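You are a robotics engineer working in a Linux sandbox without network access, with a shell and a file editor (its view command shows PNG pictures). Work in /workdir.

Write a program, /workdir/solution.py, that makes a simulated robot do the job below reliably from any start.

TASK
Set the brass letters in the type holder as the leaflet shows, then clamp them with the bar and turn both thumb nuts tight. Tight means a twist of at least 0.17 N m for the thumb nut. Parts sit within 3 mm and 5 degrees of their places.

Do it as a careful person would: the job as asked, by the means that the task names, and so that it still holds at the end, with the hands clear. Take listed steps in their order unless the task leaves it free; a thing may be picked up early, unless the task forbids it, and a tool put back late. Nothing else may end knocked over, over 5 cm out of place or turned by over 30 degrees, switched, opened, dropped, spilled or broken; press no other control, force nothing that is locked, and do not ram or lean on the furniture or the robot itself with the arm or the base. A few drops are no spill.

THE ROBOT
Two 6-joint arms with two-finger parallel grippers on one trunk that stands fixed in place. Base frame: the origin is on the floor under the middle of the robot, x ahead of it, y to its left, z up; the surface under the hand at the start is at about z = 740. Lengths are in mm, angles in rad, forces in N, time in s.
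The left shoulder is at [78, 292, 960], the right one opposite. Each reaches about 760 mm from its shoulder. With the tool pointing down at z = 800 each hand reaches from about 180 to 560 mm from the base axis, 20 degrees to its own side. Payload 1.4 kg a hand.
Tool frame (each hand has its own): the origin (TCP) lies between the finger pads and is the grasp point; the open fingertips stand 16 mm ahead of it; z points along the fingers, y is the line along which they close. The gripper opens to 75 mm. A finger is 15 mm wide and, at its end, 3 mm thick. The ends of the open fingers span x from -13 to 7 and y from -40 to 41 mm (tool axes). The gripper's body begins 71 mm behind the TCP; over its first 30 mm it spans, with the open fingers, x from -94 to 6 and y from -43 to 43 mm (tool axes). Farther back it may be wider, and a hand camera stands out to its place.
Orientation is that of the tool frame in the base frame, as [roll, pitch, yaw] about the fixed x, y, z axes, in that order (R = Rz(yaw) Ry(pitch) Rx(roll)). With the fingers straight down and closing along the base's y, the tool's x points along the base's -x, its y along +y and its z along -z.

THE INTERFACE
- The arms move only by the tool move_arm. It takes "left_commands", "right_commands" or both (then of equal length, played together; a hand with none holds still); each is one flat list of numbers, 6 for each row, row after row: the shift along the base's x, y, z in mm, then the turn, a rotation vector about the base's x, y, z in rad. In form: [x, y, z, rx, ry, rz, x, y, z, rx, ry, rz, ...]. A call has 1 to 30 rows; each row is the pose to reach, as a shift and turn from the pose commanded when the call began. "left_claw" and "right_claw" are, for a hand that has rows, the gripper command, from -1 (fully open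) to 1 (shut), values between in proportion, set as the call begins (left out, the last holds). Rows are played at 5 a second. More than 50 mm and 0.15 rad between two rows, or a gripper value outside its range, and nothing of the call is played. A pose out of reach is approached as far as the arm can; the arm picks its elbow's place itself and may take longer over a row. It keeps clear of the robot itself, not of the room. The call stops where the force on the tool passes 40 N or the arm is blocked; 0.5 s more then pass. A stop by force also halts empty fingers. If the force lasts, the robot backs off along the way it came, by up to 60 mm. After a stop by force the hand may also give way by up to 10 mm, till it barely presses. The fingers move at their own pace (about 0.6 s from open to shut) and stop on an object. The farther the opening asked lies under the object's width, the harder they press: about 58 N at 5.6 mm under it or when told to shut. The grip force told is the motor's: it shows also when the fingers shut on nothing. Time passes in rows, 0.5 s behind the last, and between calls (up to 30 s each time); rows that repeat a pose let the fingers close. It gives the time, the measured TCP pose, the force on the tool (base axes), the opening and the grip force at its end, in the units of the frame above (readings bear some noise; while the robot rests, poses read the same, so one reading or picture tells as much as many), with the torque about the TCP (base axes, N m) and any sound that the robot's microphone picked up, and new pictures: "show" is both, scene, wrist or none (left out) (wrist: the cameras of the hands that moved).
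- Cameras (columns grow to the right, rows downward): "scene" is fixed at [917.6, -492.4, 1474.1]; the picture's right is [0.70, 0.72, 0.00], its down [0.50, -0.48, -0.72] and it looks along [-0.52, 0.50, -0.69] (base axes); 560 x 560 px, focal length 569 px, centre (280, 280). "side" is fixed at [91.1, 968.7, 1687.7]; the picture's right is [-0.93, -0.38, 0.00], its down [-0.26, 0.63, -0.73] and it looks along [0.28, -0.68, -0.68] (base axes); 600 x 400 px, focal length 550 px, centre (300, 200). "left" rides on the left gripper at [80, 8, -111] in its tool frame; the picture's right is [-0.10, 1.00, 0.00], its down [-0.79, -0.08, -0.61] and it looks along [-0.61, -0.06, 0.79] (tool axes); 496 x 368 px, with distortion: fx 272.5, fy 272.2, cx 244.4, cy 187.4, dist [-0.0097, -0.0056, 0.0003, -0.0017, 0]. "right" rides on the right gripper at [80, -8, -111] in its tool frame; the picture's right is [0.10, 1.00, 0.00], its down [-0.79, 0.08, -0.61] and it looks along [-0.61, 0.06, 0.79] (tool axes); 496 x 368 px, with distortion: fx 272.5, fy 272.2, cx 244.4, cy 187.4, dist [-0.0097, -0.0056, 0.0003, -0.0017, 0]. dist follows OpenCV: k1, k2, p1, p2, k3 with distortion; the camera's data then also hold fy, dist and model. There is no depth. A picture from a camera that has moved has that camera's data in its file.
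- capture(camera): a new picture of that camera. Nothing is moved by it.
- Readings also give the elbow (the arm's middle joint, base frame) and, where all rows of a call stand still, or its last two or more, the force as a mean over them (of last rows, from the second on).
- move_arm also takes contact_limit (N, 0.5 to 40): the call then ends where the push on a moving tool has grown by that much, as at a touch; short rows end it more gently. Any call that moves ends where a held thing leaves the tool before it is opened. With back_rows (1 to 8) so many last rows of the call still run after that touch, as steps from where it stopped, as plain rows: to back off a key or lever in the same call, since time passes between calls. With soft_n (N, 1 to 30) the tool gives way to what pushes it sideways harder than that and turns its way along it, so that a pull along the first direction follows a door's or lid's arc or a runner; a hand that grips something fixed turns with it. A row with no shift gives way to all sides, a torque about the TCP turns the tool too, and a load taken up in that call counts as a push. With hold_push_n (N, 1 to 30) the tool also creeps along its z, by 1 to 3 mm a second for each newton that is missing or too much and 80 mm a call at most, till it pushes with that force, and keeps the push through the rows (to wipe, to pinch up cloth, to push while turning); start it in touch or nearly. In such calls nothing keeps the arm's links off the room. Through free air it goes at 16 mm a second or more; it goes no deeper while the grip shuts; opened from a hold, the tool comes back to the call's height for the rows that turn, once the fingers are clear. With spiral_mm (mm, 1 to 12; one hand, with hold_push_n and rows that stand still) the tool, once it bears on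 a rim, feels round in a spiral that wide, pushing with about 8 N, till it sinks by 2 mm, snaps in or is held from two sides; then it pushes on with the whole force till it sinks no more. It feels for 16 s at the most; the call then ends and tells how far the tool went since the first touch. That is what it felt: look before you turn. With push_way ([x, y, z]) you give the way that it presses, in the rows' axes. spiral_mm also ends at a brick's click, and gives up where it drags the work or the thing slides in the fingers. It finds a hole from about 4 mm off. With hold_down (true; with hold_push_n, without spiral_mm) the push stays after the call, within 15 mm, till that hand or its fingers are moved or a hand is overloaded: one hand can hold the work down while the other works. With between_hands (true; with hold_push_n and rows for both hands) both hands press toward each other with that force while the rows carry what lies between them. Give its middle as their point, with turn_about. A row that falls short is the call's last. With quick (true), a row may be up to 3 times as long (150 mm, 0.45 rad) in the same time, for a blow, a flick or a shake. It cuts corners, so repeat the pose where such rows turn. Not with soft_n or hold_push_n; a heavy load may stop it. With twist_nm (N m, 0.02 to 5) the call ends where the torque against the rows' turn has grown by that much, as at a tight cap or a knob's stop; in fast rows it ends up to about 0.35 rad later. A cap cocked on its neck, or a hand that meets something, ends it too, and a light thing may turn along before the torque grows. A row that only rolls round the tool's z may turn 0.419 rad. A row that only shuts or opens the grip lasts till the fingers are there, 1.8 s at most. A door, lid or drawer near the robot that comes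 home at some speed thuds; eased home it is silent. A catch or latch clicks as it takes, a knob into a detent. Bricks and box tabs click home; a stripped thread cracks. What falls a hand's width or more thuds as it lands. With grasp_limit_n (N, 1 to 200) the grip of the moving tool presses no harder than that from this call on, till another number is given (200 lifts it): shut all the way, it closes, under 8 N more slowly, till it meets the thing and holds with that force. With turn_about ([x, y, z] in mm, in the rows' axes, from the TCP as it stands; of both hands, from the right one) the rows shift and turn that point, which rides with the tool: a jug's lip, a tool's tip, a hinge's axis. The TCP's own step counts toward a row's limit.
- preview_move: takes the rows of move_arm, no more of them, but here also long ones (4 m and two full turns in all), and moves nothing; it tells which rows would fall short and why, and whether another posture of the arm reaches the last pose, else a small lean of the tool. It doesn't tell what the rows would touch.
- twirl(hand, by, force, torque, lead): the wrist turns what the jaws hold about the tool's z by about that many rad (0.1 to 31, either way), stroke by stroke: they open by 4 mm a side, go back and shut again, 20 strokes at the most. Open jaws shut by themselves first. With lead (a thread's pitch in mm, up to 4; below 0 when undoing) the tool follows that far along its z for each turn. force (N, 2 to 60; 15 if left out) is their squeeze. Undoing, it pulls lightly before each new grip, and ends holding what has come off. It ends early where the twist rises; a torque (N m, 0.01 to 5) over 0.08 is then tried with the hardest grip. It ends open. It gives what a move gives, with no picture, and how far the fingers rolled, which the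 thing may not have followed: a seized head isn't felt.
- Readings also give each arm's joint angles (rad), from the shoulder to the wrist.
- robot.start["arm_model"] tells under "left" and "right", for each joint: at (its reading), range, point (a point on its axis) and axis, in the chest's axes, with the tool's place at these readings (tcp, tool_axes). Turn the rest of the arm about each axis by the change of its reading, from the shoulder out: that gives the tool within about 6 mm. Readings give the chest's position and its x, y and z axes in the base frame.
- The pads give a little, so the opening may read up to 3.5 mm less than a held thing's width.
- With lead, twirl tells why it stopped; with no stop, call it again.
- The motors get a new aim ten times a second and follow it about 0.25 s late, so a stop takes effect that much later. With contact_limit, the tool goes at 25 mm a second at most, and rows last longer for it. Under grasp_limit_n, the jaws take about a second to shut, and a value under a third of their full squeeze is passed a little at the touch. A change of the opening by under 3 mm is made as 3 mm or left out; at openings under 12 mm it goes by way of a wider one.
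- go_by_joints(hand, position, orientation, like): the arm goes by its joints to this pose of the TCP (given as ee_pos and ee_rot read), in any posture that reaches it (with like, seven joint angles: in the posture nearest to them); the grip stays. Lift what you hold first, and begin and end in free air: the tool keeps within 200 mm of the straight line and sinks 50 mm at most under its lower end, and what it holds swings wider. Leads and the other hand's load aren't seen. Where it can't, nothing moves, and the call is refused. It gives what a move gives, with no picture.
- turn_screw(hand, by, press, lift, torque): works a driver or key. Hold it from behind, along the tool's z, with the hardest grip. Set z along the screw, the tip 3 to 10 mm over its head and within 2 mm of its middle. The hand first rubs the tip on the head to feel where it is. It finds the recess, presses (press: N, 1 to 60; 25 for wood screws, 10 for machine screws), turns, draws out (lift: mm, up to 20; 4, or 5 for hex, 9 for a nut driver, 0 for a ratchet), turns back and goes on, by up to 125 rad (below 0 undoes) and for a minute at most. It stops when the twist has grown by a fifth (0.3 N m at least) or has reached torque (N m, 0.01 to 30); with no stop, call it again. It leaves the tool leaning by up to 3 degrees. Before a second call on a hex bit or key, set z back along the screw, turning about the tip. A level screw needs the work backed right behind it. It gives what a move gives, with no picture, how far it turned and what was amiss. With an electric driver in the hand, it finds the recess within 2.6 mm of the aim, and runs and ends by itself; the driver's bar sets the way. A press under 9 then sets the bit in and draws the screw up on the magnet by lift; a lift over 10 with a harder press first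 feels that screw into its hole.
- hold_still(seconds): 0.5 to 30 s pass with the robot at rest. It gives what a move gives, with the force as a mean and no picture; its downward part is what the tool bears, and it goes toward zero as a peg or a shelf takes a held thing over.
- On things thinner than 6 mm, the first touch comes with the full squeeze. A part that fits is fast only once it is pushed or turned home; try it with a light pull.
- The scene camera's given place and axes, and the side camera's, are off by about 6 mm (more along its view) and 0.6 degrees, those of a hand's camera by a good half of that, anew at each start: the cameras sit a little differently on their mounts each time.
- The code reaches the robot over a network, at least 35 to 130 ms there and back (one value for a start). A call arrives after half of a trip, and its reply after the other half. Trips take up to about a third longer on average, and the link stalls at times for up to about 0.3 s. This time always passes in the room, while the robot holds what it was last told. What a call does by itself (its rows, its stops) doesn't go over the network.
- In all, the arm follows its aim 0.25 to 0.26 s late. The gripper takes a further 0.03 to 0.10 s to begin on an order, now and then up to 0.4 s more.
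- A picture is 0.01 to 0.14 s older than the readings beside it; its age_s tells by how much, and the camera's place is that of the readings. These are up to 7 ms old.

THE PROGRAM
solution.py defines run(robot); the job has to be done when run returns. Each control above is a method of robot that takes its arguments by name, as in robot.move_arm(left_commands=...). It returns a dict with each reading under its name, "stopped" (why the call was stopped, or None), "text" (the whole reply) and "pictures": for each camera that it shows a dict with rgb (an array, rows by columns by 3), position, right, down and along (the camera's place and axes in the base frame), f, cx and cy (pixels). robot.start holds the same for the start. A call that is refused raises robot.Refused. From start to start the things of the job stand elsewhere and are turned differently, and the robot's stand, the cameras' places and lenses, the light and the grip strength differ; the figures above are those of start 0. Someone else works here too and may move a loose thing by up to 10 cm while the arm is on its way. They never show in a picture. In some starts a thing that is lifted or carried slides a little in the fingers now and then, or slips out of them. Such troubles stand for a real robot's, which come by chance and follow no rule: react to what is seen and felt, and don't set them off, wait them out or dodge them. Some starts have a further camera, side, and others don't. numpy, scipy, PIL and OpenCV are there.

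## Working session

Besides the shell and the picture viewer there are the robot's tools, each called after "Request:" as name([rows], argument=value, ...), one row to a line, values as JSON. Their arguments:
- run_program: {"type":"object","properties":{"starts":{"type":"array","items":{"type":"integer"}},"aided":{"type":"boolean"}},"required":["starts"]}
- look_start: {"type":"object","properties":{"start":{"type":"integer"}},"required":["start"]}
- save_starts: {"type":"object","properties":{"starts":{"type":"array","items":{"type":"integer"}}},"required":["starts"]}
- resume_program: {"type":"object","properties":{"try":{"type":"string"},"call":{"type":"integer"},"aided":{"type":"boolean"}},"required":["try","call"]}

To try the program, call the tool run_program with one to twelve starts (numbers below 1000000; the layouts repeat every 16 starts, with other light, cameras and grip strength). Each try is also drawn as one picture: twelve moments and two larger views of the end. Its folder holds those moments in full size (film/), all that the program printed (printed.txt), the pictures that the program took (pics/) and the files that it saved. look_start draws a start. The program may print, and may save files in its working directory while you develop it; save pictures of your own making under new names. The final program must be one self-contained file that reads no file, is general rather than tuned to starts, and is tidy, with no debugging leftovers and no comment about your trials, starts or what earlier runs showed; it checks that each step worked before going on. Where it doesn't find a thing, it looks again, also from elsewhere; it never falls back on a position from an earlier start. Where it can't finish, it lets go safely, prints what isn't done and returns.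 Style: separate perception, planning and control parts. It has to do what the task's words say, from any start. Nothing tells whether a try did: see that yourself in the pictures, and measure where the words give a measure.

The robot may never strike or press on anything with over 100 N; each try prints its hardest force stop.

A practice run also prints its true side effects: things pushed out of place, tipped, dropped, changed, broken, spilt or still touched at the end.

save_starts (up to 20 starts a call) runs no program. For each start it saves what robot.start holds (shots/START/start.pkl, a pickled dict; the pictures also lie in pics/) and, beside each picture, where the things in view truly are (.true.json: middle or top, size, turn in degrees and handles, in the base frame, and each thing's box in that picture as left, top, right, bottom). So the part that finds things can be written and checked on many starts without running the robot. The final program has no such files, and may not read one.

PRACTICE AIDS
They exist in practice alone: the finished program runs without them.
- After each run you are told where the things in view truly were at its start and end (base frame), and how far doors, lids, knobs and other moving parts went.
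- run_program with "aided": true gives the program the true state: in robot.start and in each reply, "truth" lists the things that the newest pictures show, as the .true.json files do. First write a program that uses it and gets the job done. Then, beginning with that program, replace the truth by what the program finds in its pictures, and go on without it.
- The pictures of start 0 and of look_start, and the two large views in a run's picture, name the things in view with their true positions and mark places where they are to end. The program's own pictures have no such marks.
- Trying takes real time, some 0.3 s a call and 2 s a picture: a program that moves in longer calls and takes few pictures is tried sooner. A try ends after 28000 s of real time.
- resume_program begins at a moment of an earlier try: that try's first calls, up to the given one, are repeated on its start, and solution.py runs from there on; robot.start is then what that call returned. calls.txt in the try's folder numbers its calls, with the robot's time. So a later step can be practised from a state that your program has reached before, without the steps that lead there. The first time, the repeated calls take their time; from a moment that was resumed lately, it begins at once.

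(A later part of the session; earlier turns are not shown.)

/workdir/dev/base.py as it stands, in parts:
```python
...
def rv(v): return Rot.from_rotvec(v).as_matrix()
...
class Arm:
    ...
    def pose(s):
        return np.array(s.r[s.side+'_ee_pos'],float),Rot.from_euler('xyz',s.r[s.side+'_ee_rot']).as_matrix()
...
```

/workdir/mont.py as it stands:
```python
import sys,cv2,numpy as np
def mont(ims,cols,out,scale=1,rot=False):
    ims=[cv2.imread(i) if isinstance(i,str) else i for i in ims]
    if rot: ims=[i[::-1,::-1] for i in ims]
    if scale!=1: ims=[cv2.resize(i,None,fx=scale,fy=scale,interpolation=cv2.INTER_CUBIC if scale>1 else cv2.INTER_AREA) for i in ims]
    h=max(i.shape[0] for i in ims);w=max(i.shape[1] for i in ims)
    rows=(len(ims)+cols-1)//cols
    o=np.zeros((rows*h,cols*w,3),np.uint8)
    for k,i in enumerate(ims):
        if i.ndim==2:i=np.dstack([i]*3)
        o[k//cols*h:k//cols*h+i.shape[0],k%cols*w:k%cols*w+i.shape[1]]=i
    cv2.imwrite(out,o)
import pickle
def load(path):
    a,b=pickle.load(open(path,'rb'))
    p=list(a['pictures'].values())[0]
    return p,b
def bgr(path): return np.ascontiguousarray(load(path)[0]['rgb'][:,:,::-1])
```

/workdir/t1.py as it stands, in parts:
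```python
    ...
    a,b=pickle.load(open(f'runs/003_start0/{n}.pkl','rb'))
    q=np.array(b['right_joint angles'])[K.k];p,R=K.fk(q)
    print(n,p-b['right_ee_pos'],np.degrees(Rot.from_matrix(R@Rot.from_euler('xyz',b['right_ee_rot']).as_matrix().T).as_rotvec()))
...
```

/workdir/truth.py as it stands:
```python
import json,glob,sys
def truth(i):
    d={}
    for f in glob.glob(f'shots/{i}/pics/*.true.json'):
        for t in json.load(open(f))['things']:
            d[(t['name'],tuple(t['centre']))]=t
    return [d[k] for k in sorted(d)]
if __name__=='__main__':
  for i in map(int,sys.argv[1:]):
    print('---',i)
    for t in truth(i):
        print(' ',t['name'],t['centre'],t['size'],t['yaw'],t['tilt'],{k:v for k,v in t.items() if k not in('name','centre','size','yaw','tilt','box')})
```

```bash
cd /workdir
cat > dev/geo.py <<'E'
from base import *
from scipy.ndimage import map_coordinates
class Cam:
    def __init__(s,pic,R=None,t=None):
        s.pic=pic
        s.R=Rot.from_matrix(np.array([pic['right'],pic['down'],pic['along']]).T).as_matrix() if R is None else R
        s.t=np.array(pic['position'],float) if t is None else t
        s.f=np.array([pic['f'],pic.get('fy',pic['f'])]);s.c=np.array([pic['cx'],pic['cy']])-0.5
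        s.d=pic.get('dist',np.zeros(5))
    def moved(s,x):
        return Cam(s.pic,rv(x[3:])@s.R,s.t+x[:3])
    def proj(s,X):
        c=(np.asarray(X,float)-s.t)@s.R
        z=np.maximum(c[...,2],1.);x=np.clip(c[...,0]/z,-1.6,1.6);y=np.clip(c[...,1]/z,-1.6,1.6);r=x*x+y*y
        k=1+s.d[0]*r+s.d[1]*r*r
        return np.stack([x*k+2*s.d[2]*x*y+s.d[3]*(r+2*x*x),y*k+s.d[2]*(r+2*y*y)+2*s.d[3]*x*y],-1)*s.f+s.c
    def ray(s,uv):
        m=(np.asarray(uv,float)-s.c)/s.f;x,y=m[...,0],m[...,1]
        for i in range(4):
            r=x*x+y*y;k=1+s.d[0]*r+s.d[1]*r*r
            x,y=(m[...,0]-2*s.d[2]*x*y-s.d[3]*(r+2*x*x))/k,(m[...,1]-s.d[2]*(r+2*y*y)-2*s.d[3]*x*y)/k
        return np.stack([x,y,np.ones_like(x)],-1)@s.R.T
    def onz(s,uv,z):
        d=s.ray(uv);return s.t+d*((z-s.t[2])/d[...,2])[...,None]
def rect(x0,x1,y0,y1,z):
    c=[(x0,y0,z),(x1,y0,z),(x1,y1,z),(x0,y1,z)]
    return [(c[i],c[(i+1)%4]) for i in range(4)]
def draw(cam,segs,S=2,im=None,col=(0,255,0)):
    if im is None: im=cv2.resize(np.ascontiguousarray(cam.pic['rgb'][:,:,::-1]),None,fx=S,fy=S,interpolation=cv2.INTER_CUBIC)
    for a,b in segs:
        P=np.linspace(a,b,12)
        if ((P-cam.t)@cam.R[:,2]).min()<10:continue
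        uv=(cam.proj(P)+.5)*S-.5
        cv2.polylines(im,[np.round(uv*16).astype(np.int32)],False,col,1,cv2.LINE_AA,4)
    return im
E
cat > t3.py <<'E'
import sys;sys.path.insert(0,'dev')
from geo import *
from mont import mont
s,D=pickle.load(open('runs/007_start1/data.pkl','rb'))
H=np.array([380,-55,740.])
segs=np.array(rect(-43,43,-135,135,16)+rect(-170,110,190,390,8)+rect(-170,110,-390,-190,8))+H
mont([draw(Cam(D[i]['pic']),segs,1)[:260] for i in (0,1,2,3,20,21,22,36,37,38,57,58)],3,'pics/m.png',1,True)
E
python3 t3.py
```

```text
(no output)
```

View /workdir/pics/m.png

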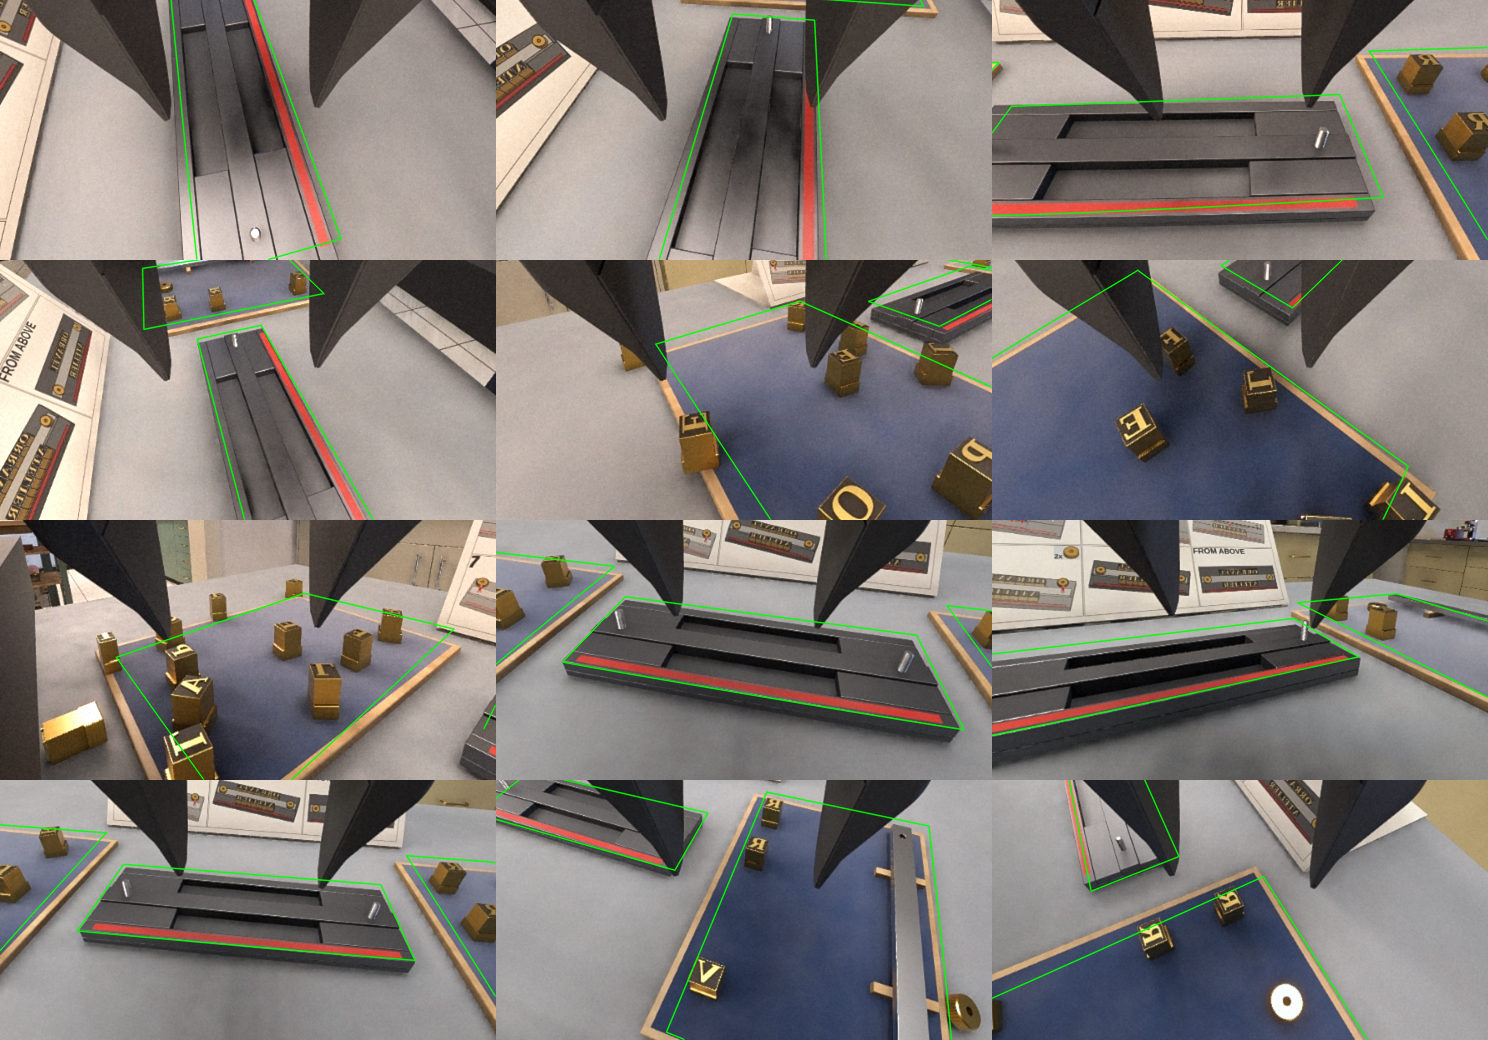

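```bash
cd /workdir; cat > t3.py <<'E'
import sys;sys.path.insert(0,'dev')
from geo import *
from mont import mont
s,D=pickle.load(open('runs/007_start1/data.pkl','rb'))
g=lambda i:(255*(D[i]['pic']['rgb'][:,:,::-1]/255.)**0.65).astype(np.uint8)[:260][::-1,::-1]
mont([g(36)[60:240,260:496],g(2)[80:260,200:436],g(0)[90:270,150:386],g(37)[60:240,150:386]],2,'pics/m.png',3.3)
E
python3 t3.py
```

```text
(no output)
```

View /workdir/pics/m.png

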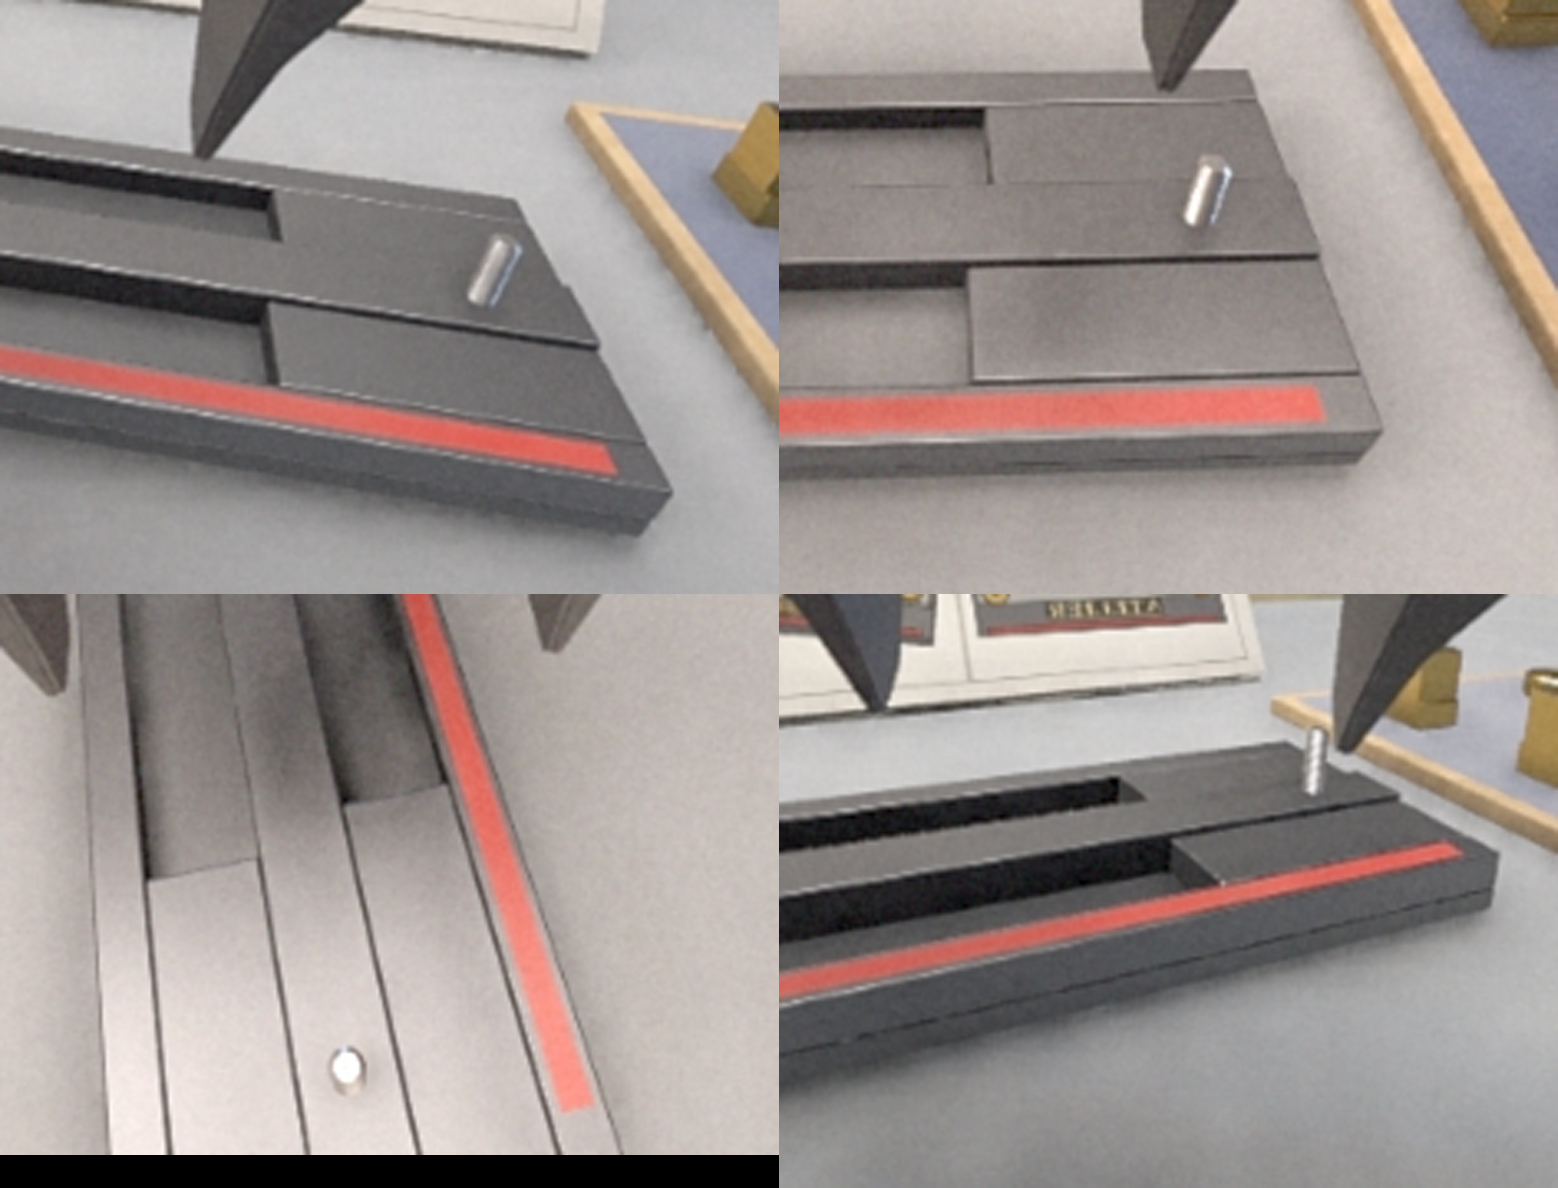

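```bash
cd /workdir; cat > fit1.py <<'E'
import sys;sys.path.insert(0,'dev')
from geo import *
from mont import mont
np.set_printoptions(precision=2,suppress=True,linewidth=170)
HP={1:[380,-55,740.],10:[430,-105,740.],4:[530,-5,740.]}
G0=dict(lx0=-174.,lx1=114,ly0=186,ly1=394,rx0=-174,rx1=114,ry0=-399,ry1=-186,tz=8,sx0=-41.5,sx1=-34.5,sy=125,hr=14,hm=15.5,xo=33,xm=10,lf=71,ln=64.5,hb=6)
GK=list(G0)
def edges(g):
    g=dict(zip(GK,g));E=[]
    def add(a,b,out,feat,pol,vis=None): E.append((a,b,out,feat,pol,vis))
    def R4(x0,x1,y0,y1,z,feat,pol):
        add((x0,y0,z),(x0,y1,z),(-1,0,0),feat,pol);add((x1,y0,z),(x1,y1,z),(1,0,0),feat,pol)
        add((x0,y0,z),(x1,y0,z),(0,-1,0),feat,pol);add((x0,y1,z),(x1,y1,z),(0,1,0),feat,pol)
    R4(g['lx0'],g['lx1'],g['ly0'],g['ly1'],g['tz'],1,1)
    R4(g['rx0'],g['rx1'],g['ry0'],g['ry1'],g['tz'],1,1)
    R4(g['sx0'],g['sx1'],-g['sy'],g['sy'],g['hr'],2,-1)
    hr,hm,xo,xm=g['hr'],g['hm'],g['xo'],g['xm']
    for s in(1,-1):
        add((43*s,-135,hr),(43*s,135,hr),(s,0,0),0,1,(-s,0,0))
        add((-43,135*s,hr),(-xm,135*s,hr),(0,s,0),0,1,(0,-s,0))
        add((43,135*s,hr),(xm,135*s,hr),(0,s,0),0,1,(0,-s,0))
        L=g['lf'] if s>0 else g['ln']
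        add((xo*s,-L,hr),(xo*s,L,hr),(-s,0,0),0,-1,(-s,0,0))
        add((xm*s,-L,hm),(xm*s,L,hm),(s,0,0),0,-1,(s,0,0))
        for e in(1,-1): add((xm*s,L*e,hr),(xo*s,L*e,hr),(0,-e,0),0,-1,(0,-e,0))
    return E
def feats(pic):
    a=pic['rgb'].astype(np.float32);a=cv2.GaussianBlur(a,(0,0),0.7)
    return [a.mean(2),a[...,0]-a[...,2],a[...,0]-a[...,1]],a
FM=np.zeros((368,496),np.uint8)
for poly in ([(158,145),(178,150),(172,260),(318,280),(300,160),(322,138),(455,255),(470,368),(0,368),(10,250)],):
    cv2.fillPoly(FM,[np.array(poly)],1)
FM=cv2.dilate(FM,np.ones((19,19),np.uint8))
def measure(cam,F,g,H,rng,use):
    out=[]
    for k,(a,b,o,feat,pol,vis) in enumerate(edges(g)):
        if feat not in use:continue
        a=np.array(a)+H;b=np.array(b)+H;n=max(2,int(np.linalg.norm(b-a)/4));t=(np.arange(n)+.5)/n
        t=0.04+0.92*t
        P=a+t[:,None]*(b-a);v=cam.t-P;v/=np.linalg.norm(v,axis=1)[:,None]
        ok=(-v@cam.R[:,2]>0.55)&(v[:,2]>0.2)
        if vis is not None: ok&=(v@np.array(vis)>(0.2 if pol<0 else 0.03))
        uv=cam.proj(P);T=cam.proj(P+(b-a)*1e-3)-uv;N=np.stack([-T[:,1],T[:,0]],1);N/=np.linalg.norm(N,axis=1)[:,None]+1e-9
        N*=np.sign(np.sum(N*(cam.proj(P+o)-uv),1))[:,None]
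        ok&=(uv[:,0]>4)&(uv[:,0]<491)&(uv[:,1]>4)&(uv[:,1]<363)
        ok[ok]&=FM[uv[ok,1].astype(int),uv[ok,0].astype(int)]==0
        if not ok.any():continue
        uv,N,t=uv[ok],N[ok],t[ok]
        s=np.arange(-rng-1,rng+1.01,.5)
        Q=uv[:,None]+s[None,:,None]*N[:,None]
        pr=map_coordinates(F[0][feat],[Q[...,1],Q[...,0]],order=1,mode='nearest')
        gr=pol*(pr[:,2:]-pr[:,:-2]);s=s[1:-1]
        if feat==1:
            q=Q[:,1:-1]-2.5*N[:,None];gr=gr*(map_coordinates(F[0][1],[q[...,1],q[...,0]],order=1,mode='nearest')<-5)
        if feat==2:
            q=Q[:,1:-1]-1.5*N[:,None];m=lambda c:map_coordinates(F[1][...,c],[q[...,1],q[...,0]],order=1,mode='nearest')
            gr=gr*(m(0)-m(1)>2.0*abs(m(1)-m(2))+15)
        j=np.argmax(gr[:,1:-1],1)+1;i=np.arange(len(j))
        l,c,r=gr[i,j-1],gr[i,j],gr[i,j+1]
        good=(c>=l)&(c>=r)&(c>[3,8,8][feat])&(l>0)&(r>0)
        d=s[j]+0.25*(l-r)/np.minimum(l-2*c+r,-1e-6)
        for ii in np.nonzero(good)[0]: out.append((k,t[ii],*(uv[ii]+d[ii]*N[ii]),*N[ii]))
    return np.array(out).reshape(-1,6)
def pts(g,M,H):
    E=edges(g);A=np.array([e[0] for e in E]);B=np.array([e[1] for e in E]);k=M[:,0].astype(int)
    return A[k]+M[:,1:2]*(B[k]-A[k])+H
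def res(cam,P,M): return np.sum((cam.proj(P)-M[:,2:4])*M[:,4:6],1)
def pose(c0,tcp,x): return Cam(c0.pic,rv(x[3:])@c0.R,tcp+rv(x[3:])@(c0.t-tcp)+x[:3])
PR=1/np.array([8,8,8,.06,.06,.06])**2
EPS=np.array([.01]*3+[1e-4]*3)
def lin(v,g,sc):
    P=pts(g,v['M'],v['H']);cam=pose(v['c0'],v['tcp'],v['x']);r=res(cam,P,v['M'])
    J=np.stack([(res(pose(v['c0'],v['tcp'],v['x']+np.eye(6)[i]*EPS[i]),P,v['M'])-r)/EPS[i] for i in range(6)],1)
    return r,J,1/(1+(r/sc)**2)**2,cam
def track(v,g,sched):
    for rng,use in sched:
        v['M']=measure(pose(v['c0'],v['tcp'],v['x']),v['F'],g,v['H'],rng,use)
        for it in range(4):
            r,J,w,cam=lin(v,g,max(0.8,rng/(it+1)/1.3));w=w/(1+rng/3)**2
            v['x']-=np.linalg.solve(J.T@(J*w[:,None])+np.diag(PR),J.T@(w*r)+PR*v['x'])
if __name__=='__main__':
    V=[]
    for st in HP:
        s,D=pickle.load(open(f'runs/007_start{st}/data.pkl','rb'))
        for i,d in enumerate(D):
            V.append(dict(st=st,i=i,c0=Cam(d['pic']),tcp=np.array(d['r'][d['side']+'_ee_pos']),x=np.zeros(6),F=feats(d['pic']),H=np.array(HP[st])))
    g=np.array(list(G0.values()),float)
    for rnd in range(7):
        sched=[(30,(1,2)),(20,(1,2)),(10,(1,2)),(6,(0,1,2))] if rnd<2 else [(5,(0,1,2))] if rnd<4 else [(2.5,(0,1,2))]
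        for v in V:
            if rnd<2:v['x']*=0
            track(v,g,sched)
        for it in range(3):
            A=np.eye(len(g))*.1;b=np.zeros(len(g));st=[]
            for v in V:
                r,J,w,cam=lin(v,g,2. if rnd<3 else .8)
                Jg=np.stack([(res(cam,pts(g+np.eye(len(g))[i]*.01,v['M'],v['H']),v['M'])-r)/.01 for i in range(len(g))],1)
                Hi=np.linalg.inv(J.T@(J*w[:,None])+np.diag(PR));B=J.T@(Jg*w[:,None]);c=J.T@(w*r)+PR*v['x']
                A+=Jg.T@(Jg*w[:,None])-B.T@Hi@B;b+=Jg.T@(w*r)-B.T@Hi@c;st.append((Hi,B,c))
                v['cov']=Hi;v['inl']=(abs(r)<1).sum();v['rms']=np.sqrt(np.sum(w*r*r)/(w.sum()+1e-9))
            dg=-np.linalg.solve(A,b);g+=dg
            for v,(Hi,B,c) in zip(V,st):v['x']-=Hi@(c+B@dg)
        print(rnd,' '.join(f'{k}={x:.2f}' for k,x in zip(GK,g)),np.median([v['rms'] for v in V]),flush=True)
    for v in V:
        c=pose(v['c0'],v['tcp'],v['x']);v['R'],v['t']=c.R,c.t;del v['F'],v['c0']
    pickle.dump((g,V),open('fit1.pkl','wb'))
E
time python3 fit1.py
```

```text
0 lx0=-167.67 lx1=106.37 ly0=185.81 ly1=391.19 rx0=-169.29 rx1=108.65 ry0=-394.42 ry1=-186.17 tz=9.04 sx0=-40.75 sx1=-34.46 sy=125.42 hr=17.55 hm=18.38 xo=32.41 xm=8.43 lf=69.95 ln=63.66 hb=6.00 0.25713595723696286
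1 lx0=-166.27 lx1=105.18 ly0=185.61 ly1=389.92 rx0=-168.78 rx1=108.08 ry0=-393.28 ry1=-186.06 tz=9.71 sx0=-40.73 sx1=-34.46 sy=125.49 hr=18.22 hm=19.03 xo=32.40 xm=8.44 lf=70.10 ln=63.76 hb=6.00 0.261524806572647
2 lx0=-166.15 lx1=105.16 ly0=185.62 ly1=389.99 rx0=-168.76 rx1=108.06 ry0=-393.25 ry1=-186.04 tz=9.71 sx0=-40.75 sx1=-34.48 sy=125.49 hr=18.26 hm=19.13 xo=32.34 xm=8.50 lf=70.14 ln=63.80 hb=6.00 0.22783902163604197
3 lx0=-166.63 lx1=105.20 ly0=185.77 ly1=390.13 rx0=-168.68 rx1=107.96 ry0=-393.10 ry1=-186.04 tz=9.67 sx0=-40.73 sx1=-34.47 sy=125.58 hr=18.20 hm=19.10 xo=32.35 xm=8.50 lf=70.19 ln=63.84 hb=6.00 0.17999691691522446
4 lx0=-166.83 lx1=105.38 ly0=185.75 ly1=390.23 rx0=-168.76 rx1=107.90 ry0=-393.11 ry1=-186.03 tz=9.68 sx0=-40.70 sx1=-34.45 sy=125.60 hr=18.20 hm=19.13 xo=32.32 xm=8.51 lf=70.18 ln=63.83 hb=6.00 0.1792761120227228
5 lx0=-166.93 lx1=105.54 ly0=185.78 ly1=390.38 rx0=-168.69 rx1=107.86 ry0=-393.02 ry1=-186.03 tz=9.67 sx0=-40.70 sx1=-34.45 sy=125.61 hr=18.17 hm=19.11 xo=32.32 xm=8.51 lf=70.18 ln=63.83 hb=6.00 0.18033595028164898
6 lx0=-167.02 lx1=105.66 ly0=185.82 ly1=390.55 rx0=-168.84 rx1=107.94 ry0=-393.21 ry1=-186.04 tz=9.57 sx0=-40.70 sx1=-34.45 sy=125.61 hr=18.13 hm=19.07 xo=32.32 xm=8.51 lf=70.18 ln=63.82 hb=6.00 0.18042064929362328
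real	0m43.078s
user	0m40.705s
sys	0m1.447s
```

```bash
cd /workdir; cat > fit2.py <<'E'
import sys;sys.path.insert(0,'dev')
from geo import *
from scipy.optimize import least_squares
np.set_printoptions(precision=2,suppress=True,linewidth=170)
g,V=pickle.load(open(sys.argv[1] if len(sys.argv)>1 else 'fit1.pkl','rb'))
for st in (1,10,4):
  s,D=pickle.load(open(f'runs/007_start{st}/data.pkl','rb'))
  for side in('left','right'):
    K=Kin(s,side);rows=[]
    for v in V:
        if v['st']!=st or D[v['i']]['side']!=side:continue
        if v['inl']<60 or np.sqrt(np.diag(v['cov'])[3:].max())*.3>0.004:continue
        d=D[v['i']];r=d['r'];p=np.array(r[side+'_ee_pos']);R=Rot.from_euler('xyz',r[side+'_ee_rot']).as_matrix()
        q=K.ik(p,R,np.array(r[side+'_joint angles'])[K.k])[0]
        c0=Cam(d['pic']);rows.append((q,v,d,R.T@(c0.t-p),R.T@c0.R))
    mt=np.mean([r[3] for r in rows],0);mR=Rot.from_matrix([r[4] for r in rows]).mean().as_matrix()
    def tau(q):
        p,R,J,P=K.fk(q,True);ax=J[3:].T
        ms=[(1.4,(P[1]+P[2])/2,1),(1.0,(P[2]+P[3])/2,2),(.45,P[4],3),(.4,P[5],4),(.6,p+R@[-35,0,-85],5)]
        return np.array([sum(m*9.81*np.cross(c-P[j],[0,0,-1])@ax[j]/1000 for m,c,l in ms if l>=j) for j in range(6)])
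    TA=[tau(r[0]) for r in rows]
    def f(x,mode,raw=False):
        o=[]
        for (q,v,d,_,_),ta in zip(rows,TA):
            dq=x[:6].copy()
            if mode>0:dq+=x[12:18]*ta
            if mode>1:dq+=x[18:24]*np.sign(d['qc']-d['q0'])*(1-d['dith'])+x[24:30]*np.sign(ta)
            if mode>2:dq+=x[30:36]*np.degrees(d['qc']-q)
            p,R=K.fk(q+np.radians(dq));t=p+R@(mt+x[6:9]);C=R@rv(np.radians(x[9:12]))@mR
            w=Rot.from_matrix(v['R']@C.T).as_rotvec()
            e=np.r_[v['t']-t+np.cross(w,p-t)-[0,0,1.6],w]
            o.append(np.r_[e[:3],np.degrees(e[3:])] if raw else e/[1,1,1,.004,.004,.004])
        return np.array(o) if raw else np.r_[np.ravel(o),x[:6]/3,x[6:9]/3,x[9:12]/.5,x[12:]/2]
    print('==',st,side,len(rows),'raw',f(np.zeros(36),0,True).mean(0),f(np.zeros(36),0,True).std(0))
    for mode in range(4):
        x=least_squares(f,np.zeros(36),args=(mode,),loss='soft_l1').x
        print(mode,'res',1.48*np.median(abs(f(x,mode,True)),0),'off',x[:6],'mnt',x[6:12],'flex',x[12:18])
        if mode==3:print('     dir',x[18:24],'sgn',x[24:30],'mot',x[30:])
E
time python3 fit2.py
```

```text
== 1 left 26 raw [-0.17 -9.34 -1.64  0.   -1.76  1.47] [5.68 4.14 4.3  0.9  0.89 0.38]
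0 res [1.17 1.79 2.57 0.43 0.42 0.37] off [ 0.81  0.14  1.84 -3.17  0.91  2.07] mnt [-6.08 -5.84 -3.93 -0.47 -0.19  0.1 ] flex [0. 0. 0. 0. 0. 0.]
1 res [1.54 1.68 1.65 0.52 0.34 0.37] off [ 0.8  -1.19  1.49 -3.01  0.9   2.07] mnt [-5.95 -5.9  -2.12 -0.43 -0.17  0.09] flex [0.   0.1  0.1  0.   0.12 0.03]
2 res [1.55 1.52 1.41 0.44 0.31 0.27] off [ 0.79 -0.8   0.58 -2.05  0.92  2.11] mnt [-6.6  -6.22 -2.92 -0.33 -0.2   0.1 ] flex [ 0.    0.1   0.27  0.42 -0.18  0.02]
3 res [1.51 1.29 1.72 0.36 0.29 0.37] off [ 0.74 -0.68  0.15 -2.11  0.94  2.15] mnt [-7.08 -6.33 -3.1  -0.37 -0.28  0.09] flex [ 0.    0.07  0.41  0.46 -0.2   0.01]
     dir [-0.14  0.04  0.11  0.29  0.3  -0.85] sgn [ 0.   -0.3   0.07 -1.39  0.22  0.05] mot [ 0.66 -0.25 -0.46 -0.34 -0.17  2.32]
== 1 right 32 raw [-3.21 -0.77 -0.3  -1.1  -2.82  0.01] [1.91 2.28 1.24 0.72 0.73 0.32]
0 res [1.09 1.1  1.63 0.47 0.29 0.14] off [ 1.29 -0.92  2.31 -3.14  2.23  0.85] mnt [ 4.42 -0.71 -3.8   0.27 -0.53  0.07] flex [0. 0. 0. 0. 0. 0.]
1 res [0.79 0.9  1.31 0.37 0.28 0.15] off [ 1.27 -1.54  1.71 -2.93  2.21  0.84] mnt [ 4.28 -0.66 -3.31  0.26 -0.49  0.07] flex [-0.    0.06  0.13 -0.23  0.21 -0.02]
2 res [0.62 0.75 1.28 0.31 0.27 0.13] off [ 1.29 -1.03  1.35 -2.94  2.22  0.84] mnt [ 4.51 -0.62 -3.44  0.29 -0.53  0.07] flex [-0.    0.06  0.07 -0.26 -0.29 -0.01]
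3 res [0.76 0.92 1.05 0.27 0.27 0.11] off [ 1.29 -1.08  1.38 -2.97  2.22  0.85] mnt [ 4.52 -0.58 -3.49  0.31 -0.53  0.06] flex [-0.    0.08  0.06 -0.3  -0.15 -0.02]
     dir [-0.14 -0.26  0.06  0.21 -0.31 -0.18] sgn [ 0.   -0.46  0.58  0.07  0.08 -0.04] mot [-0.17  0.27 -0.07 -0.26  0.16  0.08]
== 10 left 31 raw [-3.37 -3.66  0.43 -1.81 -3.    0.74] [3.35 6.26 2.19 0.93 1.02 0.58]
0 res [2.46 2.74 1.3  0.76 0.25 0.62] off [ 1.18 -1.22  3.94 -5.79  0.87  1.56] mnt [ 1.11  1.12 -7.15 -0.44 -0.27 -0.13] flex [0. 0. 0. 0. 0. 0.]
1 res [1.69 2.58 1.65 0.55 0.47 0.63] off [ 1.2  -2.6   2.09 -5.05  1.    1.59] mnt [ 1.17  0.96 -3.1  -0.28 -0.32 -0.12] flex [ 0.    0.07  0.41 -0.46  2.02 -0.05]
2 res [1.46 2.37 1.58 0.54 0.47 0.5 ] off [ 1.24 -2.21  2.52 -4.12  0.95  1.63] mnt [ 0.95  1.35 -3.16 -0.31 -0.35 -0.13] flex [-0.    0.11  0.15 -0.32  0.89 -0.01]
3 res [1.9  2.4  1.6  0.43 0.4  0.46] off [ 1.23 -2.18  2.29 -4.15  0.97  1.64] mnt [ 0.98  1.31 -3.56 -0.31 -0.29 -0.13] flex [-0.    0.12  0.23 -0.35  1.61 -0.01]
     dir [ 0.   -0.46 -0.46 -0.25 -0.76 -0.01] sgn [-0.   -0.85  0.88 -1.1   0.11 -0.25] mot [-0.02  0.17  0.29  0.33  1.49  0.29]
== 10 right 28 raw [ 1.46  1.28 -7.17  1.03  2.69  1.27] [3.37 5.47 5.55 1.48 1.12 0.5 ]
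0 res [2.86 4.19 2.46 0.48 0.63 0.2 ] off [-1.26  1.84 -0.97  1.6  -2.41 -2.23] mnt [-6.16  2.2   0.9   0.08  0.07 -0.17] flex [0. 0. 0. 0. 0. 0.]
1 res [1.99 3.62 2.07 0.44 0.55 0.19] off [-1.29  2.33 -5.31  1.77 -2.38 -2.27] mnt [-6.39  2.19  1.85  0.06  0.01 -0.17] flex [-0.   -0.06  0.9  -0.07  1.51 -0.  ]
2 res [1.94 3.96 1.56 0.46 0.67 0.12] off [-1.3   1.62 -3.18  1.71 -2.33 -2.29] mnt [-5.35  2.14  2.11 -0.01  0.06 -0.17] flex [-0.   -0.05  0.63  0.04  0.57 -0.01]
3 res [1.47 3.77 1.61 0.43 0.65 0.09] off [-1.31  1.73 -3.17  1.79 -2.29 -2.26] mnt [-5.06  2.19  1.54 -0.04  0.03 -0.18] flex [-0.   -0.05  0.62  0.22  1.17 -0.01]
     dir [ 0.06 -0.18 -0.15 -0.38 -0.25 -0.07] sgn [ 0.    0.71 -1.11  0.1   0.08  0.02] mot [-0.73  0.09  0.32  0.88  0.41 -0.14]
== 4 left 32 raw [-0.67 -3.58  2.15 -0.33 -2.7  -0.81] [2.35 4.9  2.54 0.35 0.32 0.18]
0 res [2.9  1.75 1.69 0.64 0.21 0.1 ] off [ 0.58 -1.65  3.58 -4.43  0.38 -0.39] mnt [-1.38 -1.61 -3.45 -0.22 -0.12  0.1 ] flex [0. 0. 0. 0. 0. 0.]
1 res [1.89 1.83 1.54 0.67 0.36 0.11] off [ 0.62 -2.35  0.37 -3.71  0.42 -0.36] mnt [-1.5  -1.4  -0.46 -0.15 -0.27  0.09] flex [-0.    0.03  0.65 -0.53  1.87  0.04]
2 res [1.58 1.6  1.3  0.67 0.34 0.11] off [ 0.71 -1.62 -0.11 -2.6   0.47 -0.28] mnt [-1.37 -1.17 -0.27 -0.15 -0.34  0.09] flex [-0.    0.02  0.74 -0.61  1.51  0.01]
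3 res [1.31 1.66 1.19 0.54 0.3  0.1 ] off [ 0.74 -1.52 -0.02 -2.65  0.44 -0.27] mnt [-1.28 -1.12 -0.72 -0.15 -0.34  0.08] flex [ 0.    0.01  0.7  -0.65  1.77  0.01]
     dir [-0.14 -0.17  0.12  0.21 -0.99 -0.18] sgn [-0.   -0.63 -0.01 -0.98  0.14  0.02] mot [-0.31 -0.05 -0.38 -0.26  1.11 -0.  ]
== 4 right 30 raw [-1.77  3.55 -3.9  -0.27 -1.61 -0.85] [1.19 2.19 1.14 0.6  0.25 0.22]
0 res [1.39 1.87 1.39 0.29 0.19 0.15] off [ 0.78 -0.98  1.47 -1.73  1.12  1.28] mnt [ 3.36  0.6   4.92  0.36 -0.01 -0.  ] flex [0. 0. 0. 0. 0. 0.]
1 res [0.64 1.98 0.96 0.34 0.17 0.17] off [ 0.81 -2.84  0.78 -1.48  1.19  1.33] mnt [ 3.42  0.57  8.36  0.29 -0.13 -0.01] flex [ 0.    0.12  0.17  0.25  1.24 -0.04]
2 res [0.64 1.58 0.73 0.28 0.16 0.12] off [ 0.79 -1.94  0.48 -1.09  1.19  1.33] mnt [ 3.38  0.6   7.17  0.32 -0.14 -0.01] flex [ 0.    0.12  0.2   0.07  0.84 -0.02]
3 res [0.75 1.46 0.5  0.29 0.16 0.09] off [ 0.8  -1.81  0.47 -1.04  1.18  1.33] mnt [ 3.46  0.49  7.02  0.33 -0.16 -0.  ] flex [ 0.    0.11  0.2  -0.02  1.03 -0.02]
     dir [-0.01  0.12 -0.18 -0.25 -0.07 -0.02] sgn [ 0.   -0.73  0.21 -0.45  0.05 -0.05] mot [-0.54 -0.13  0.14  0.19 -0.04 -0.18]
real	1m18.311s
user	1m17.321s
sys	0m0.179s
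```

```bash
cd /workdir; cat > t3.py <<'E'
import sys;sys.path.insert(0,'dev')
from geo import *
from mont import mont
from fit1 import edges,HP
np.set_printoptions(precision=1,suppress=True,linewidth=170,formatter={'float':lambda x:'%5.1f'%x})
g,V=pickle.load(open('fit1.pkl','rb'))
s,D=pickle.load(open('runs/007_start10/data.pkl','rb'))
V=[v for v in V if v['st']==10]
for v in V[36:]:
    print(v['i'],v['inl'],len(v['M']),'%.2f'%v['rms'],v['x'][:3],np.degrees(v['x'][3:]),np.degrees(np.array(D[v['i']]['r']['right_joint angles'])[[0,1,3,4,5,6]]).round())
segs=np.array([e[:2] for e in edges(g)])+HP[10]
mont([draw(Cam(D[i]['pic'],V[i]['R'],V[i]['t']),segs,1)[:260] for i in (0,1,2,20,21,22,36,37,38,57,58,59)],3,'pics/m.png',1,True)
E
python3 t3.py
```

```text
36 225 225 0.17 [ -1.0  -0.4  -6.1] [  0.0   2.2   1.5] [ 25.0  21.0 110.0  29.0  74.0 -37.0]
37 256 266 0.25 [ -3.3   8.5  -6.2] [  1.2   1.8   1.4] [ 11.0  23.0 101.0  49.0  72.0 -66.0]
38 221 222 0.21 [  5.6  -4.2  -4.2] [  1.4   3.7   1.1] [ 22.0  44.0  78.0  55.0  92.0  49.0]
39 240 248 0.21 [  3.1   1.3  -4.6] [  1.3   3.1   0.9] [ 18.0  43.0  75.0  64.0  90.0   6.0]
40 238 242 0.20 [  3.5  -2.1  -5.5] [  0.3   4.2   1.0] [ 35.0  44.0  65.0  70.0  90.0 -11.0]
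41 172 175 0.25 [ -0.4  -2.9 -11.6] [  0.7   3.6   0.7] [ 36.0  57.0  47.0  80.0  92.0 -41.0]
42 212 212 0.17 [  0.4  -0.1  -8.4] [ -0.2   2.6   2.3] [ 29.0  11.0 125.0  22.0  96.0  14.0]
43 211 211 0.15 [  1.3  -2.0  -8.7] [ -1.0   2.5   2.1] [ 36.0  23.0 113.0  20.0  94.0  10.0]
44 231 235 0.20 [  4.5  -1.3  -4.9] [  0.4   4.1   1.1] [ 34.0  56.0  50.0  76.0  90.0   7.0]
45 235 235 0.16 [  0.5  -1.5  -6.3] [  0.2   3.0   1.8] [ 30.0  24.0 103.0  40.0  91.0   4.0]
46 249 251 0.17 [  4.2  -6.0  -7.8] [ -0.7   3.1   1.6] [ 36.0  26.0 108.0  28.0 108.0  46.0]
47 244 245 0.22 [  4.8 -10.0  -8.8] [ -2.0   3.7   1.3] [ 55.0  33.0  96.0  43.0 127.0  76.0]
48 209 209 0.17 [ -1.8   1.0  -7.2] [  0.0   2.6   1.8] [ 26.0  25.0 105.0  31.0  77.0 -32.0]
49 140 140 0.20 [ -0.6  -3.5  -9.9] [  0.2   3.6   0.9] [ 35.0  55.0  59.0  67.0  91.0 -46.0]
50 171 181 0.26 [ -2.9  -2.5  -9.6] [  2.0   3.2   0.9] [ 28.0  37.0  87.0  60.0  94.0 -54.0]
51 267 267 0.18 [  1.8  -2.1  -5.3] [  0.1   3.6   1.5] [ 34.0  29.0  87.0  56.0  89.0  -5.0]
52 197 209 0.25 [ -2.3   0.0  -7.7] [  0.0   2.3   1.5] [ 31.0  34.0  92.0  44.0  81.0 -45.0]
53 270 270 0.19 [ -1.1   4.9  -3.2] [  0.6   2.6   1.4] [  8.0  30.0 100.0  47.0  59.0 -85.0]
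54 258 258 0.18 [  2.2  -3.3  -6.7] [  0.4   3.3   1.4] [ 29.0  25.0  99.0  47.0  97.0  33.0]
55 251 252 0.22 [  2.9  -2.4  -5.4] [  0.5   3.5   1.1] [ 30.0  48.0  70.0  62.0  90.0  13.0]
56 64 64 0.09 [  2.9  13.0  -5.1] [  2.9   0.8   0.9] [-16.0  25.0 114.0  47.0  94.0 -45.0]
57 56 56 0.10 [  5.0   4.2  -2.1] [  3.5   0.1   0.7] [-23.0  37.0  89.0  59.0  83.0  56.0]
58 77 77 0.10 [  4.8  15.0  -5.2] [  3.5   0.1   1.2] [-30.0  10.0 117.0  52.0  87.0 -52.0]
59 157 157 0.19 [  4.6  10.9  -6.2] [  2.2   0.5   1.4] [-17.0  -3.0 140.0  28.0  89.0  -5.0]
60 26 26 0.07 [ -1.4   0.0  -0.7] [  0.3   0.6  -0.5] [-16.0  36.0  87.0  50.0 102.0  64.0]
61 91 91 0.17 [  1.0   1.3  -1.8] [  2.5   2.8   1.2] [  2.0  28.0 100.0  43.0  99.0  42.0]
62 35 35 0.09 [ -0.1   3.5  -3.1] [  1.3  -1.3   0.8] [-17.0  52.0  61.0  65.0  92.0  60.0]
63 46 48 0.22 [ -5.1  -2.3   1.9] [  3.9   0.5   3.3] [ 19.0  21.0 115.0  43.0 125.0  86.0]
64 123 123 0.13 [  4.2   7.8  -3.2] [  3.1   1.3   1.0] [ -9.0  26.0 109.0  48.0  91.0  -6.0]
65 139 146 0.25 [-10.0   7.1  21.1] [  0.2   5.1  -0.5] [-12.0  -2.0 133.0  28.0  91.0   1.0]
66 125 149 0.20 [  0.4   6.5  -5.6] [  2.2   1.7   1.1] [ -4.0  34.0  93.0  45.0  82.0 -49.0]
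67 97 97 0.11 [  3.6   5.5  -3.6] [  3.5   1.4   1.3] [-14.0  36.0  75.0  66.0  91.0  18.0]
68 124 124 0.10 [ -0.4  11.1  -9.2] [  3.8   1.3   1.1] [-18.0  21.0 104.0  56.0  96.0 -92.0]
69 83 83 0.18 [  5.4   5.1  -9.5] [  1.7   1.8   2.0] [ -3.0 -11.0 152.0   9.0 100.0  16.0]
70 85 85 0.09 [  0.5  10.6  -7.4] [  3.5   0.9   1.1] [-18.0  43.0  71.0  67.0  94.0 -68.0]
71 122 122 0.14 [  4.7  10.7  -4.7] [  3.5   0.9   0.9] [-18.0  16.0 116.0  52.0  92.0 -27.0]
```

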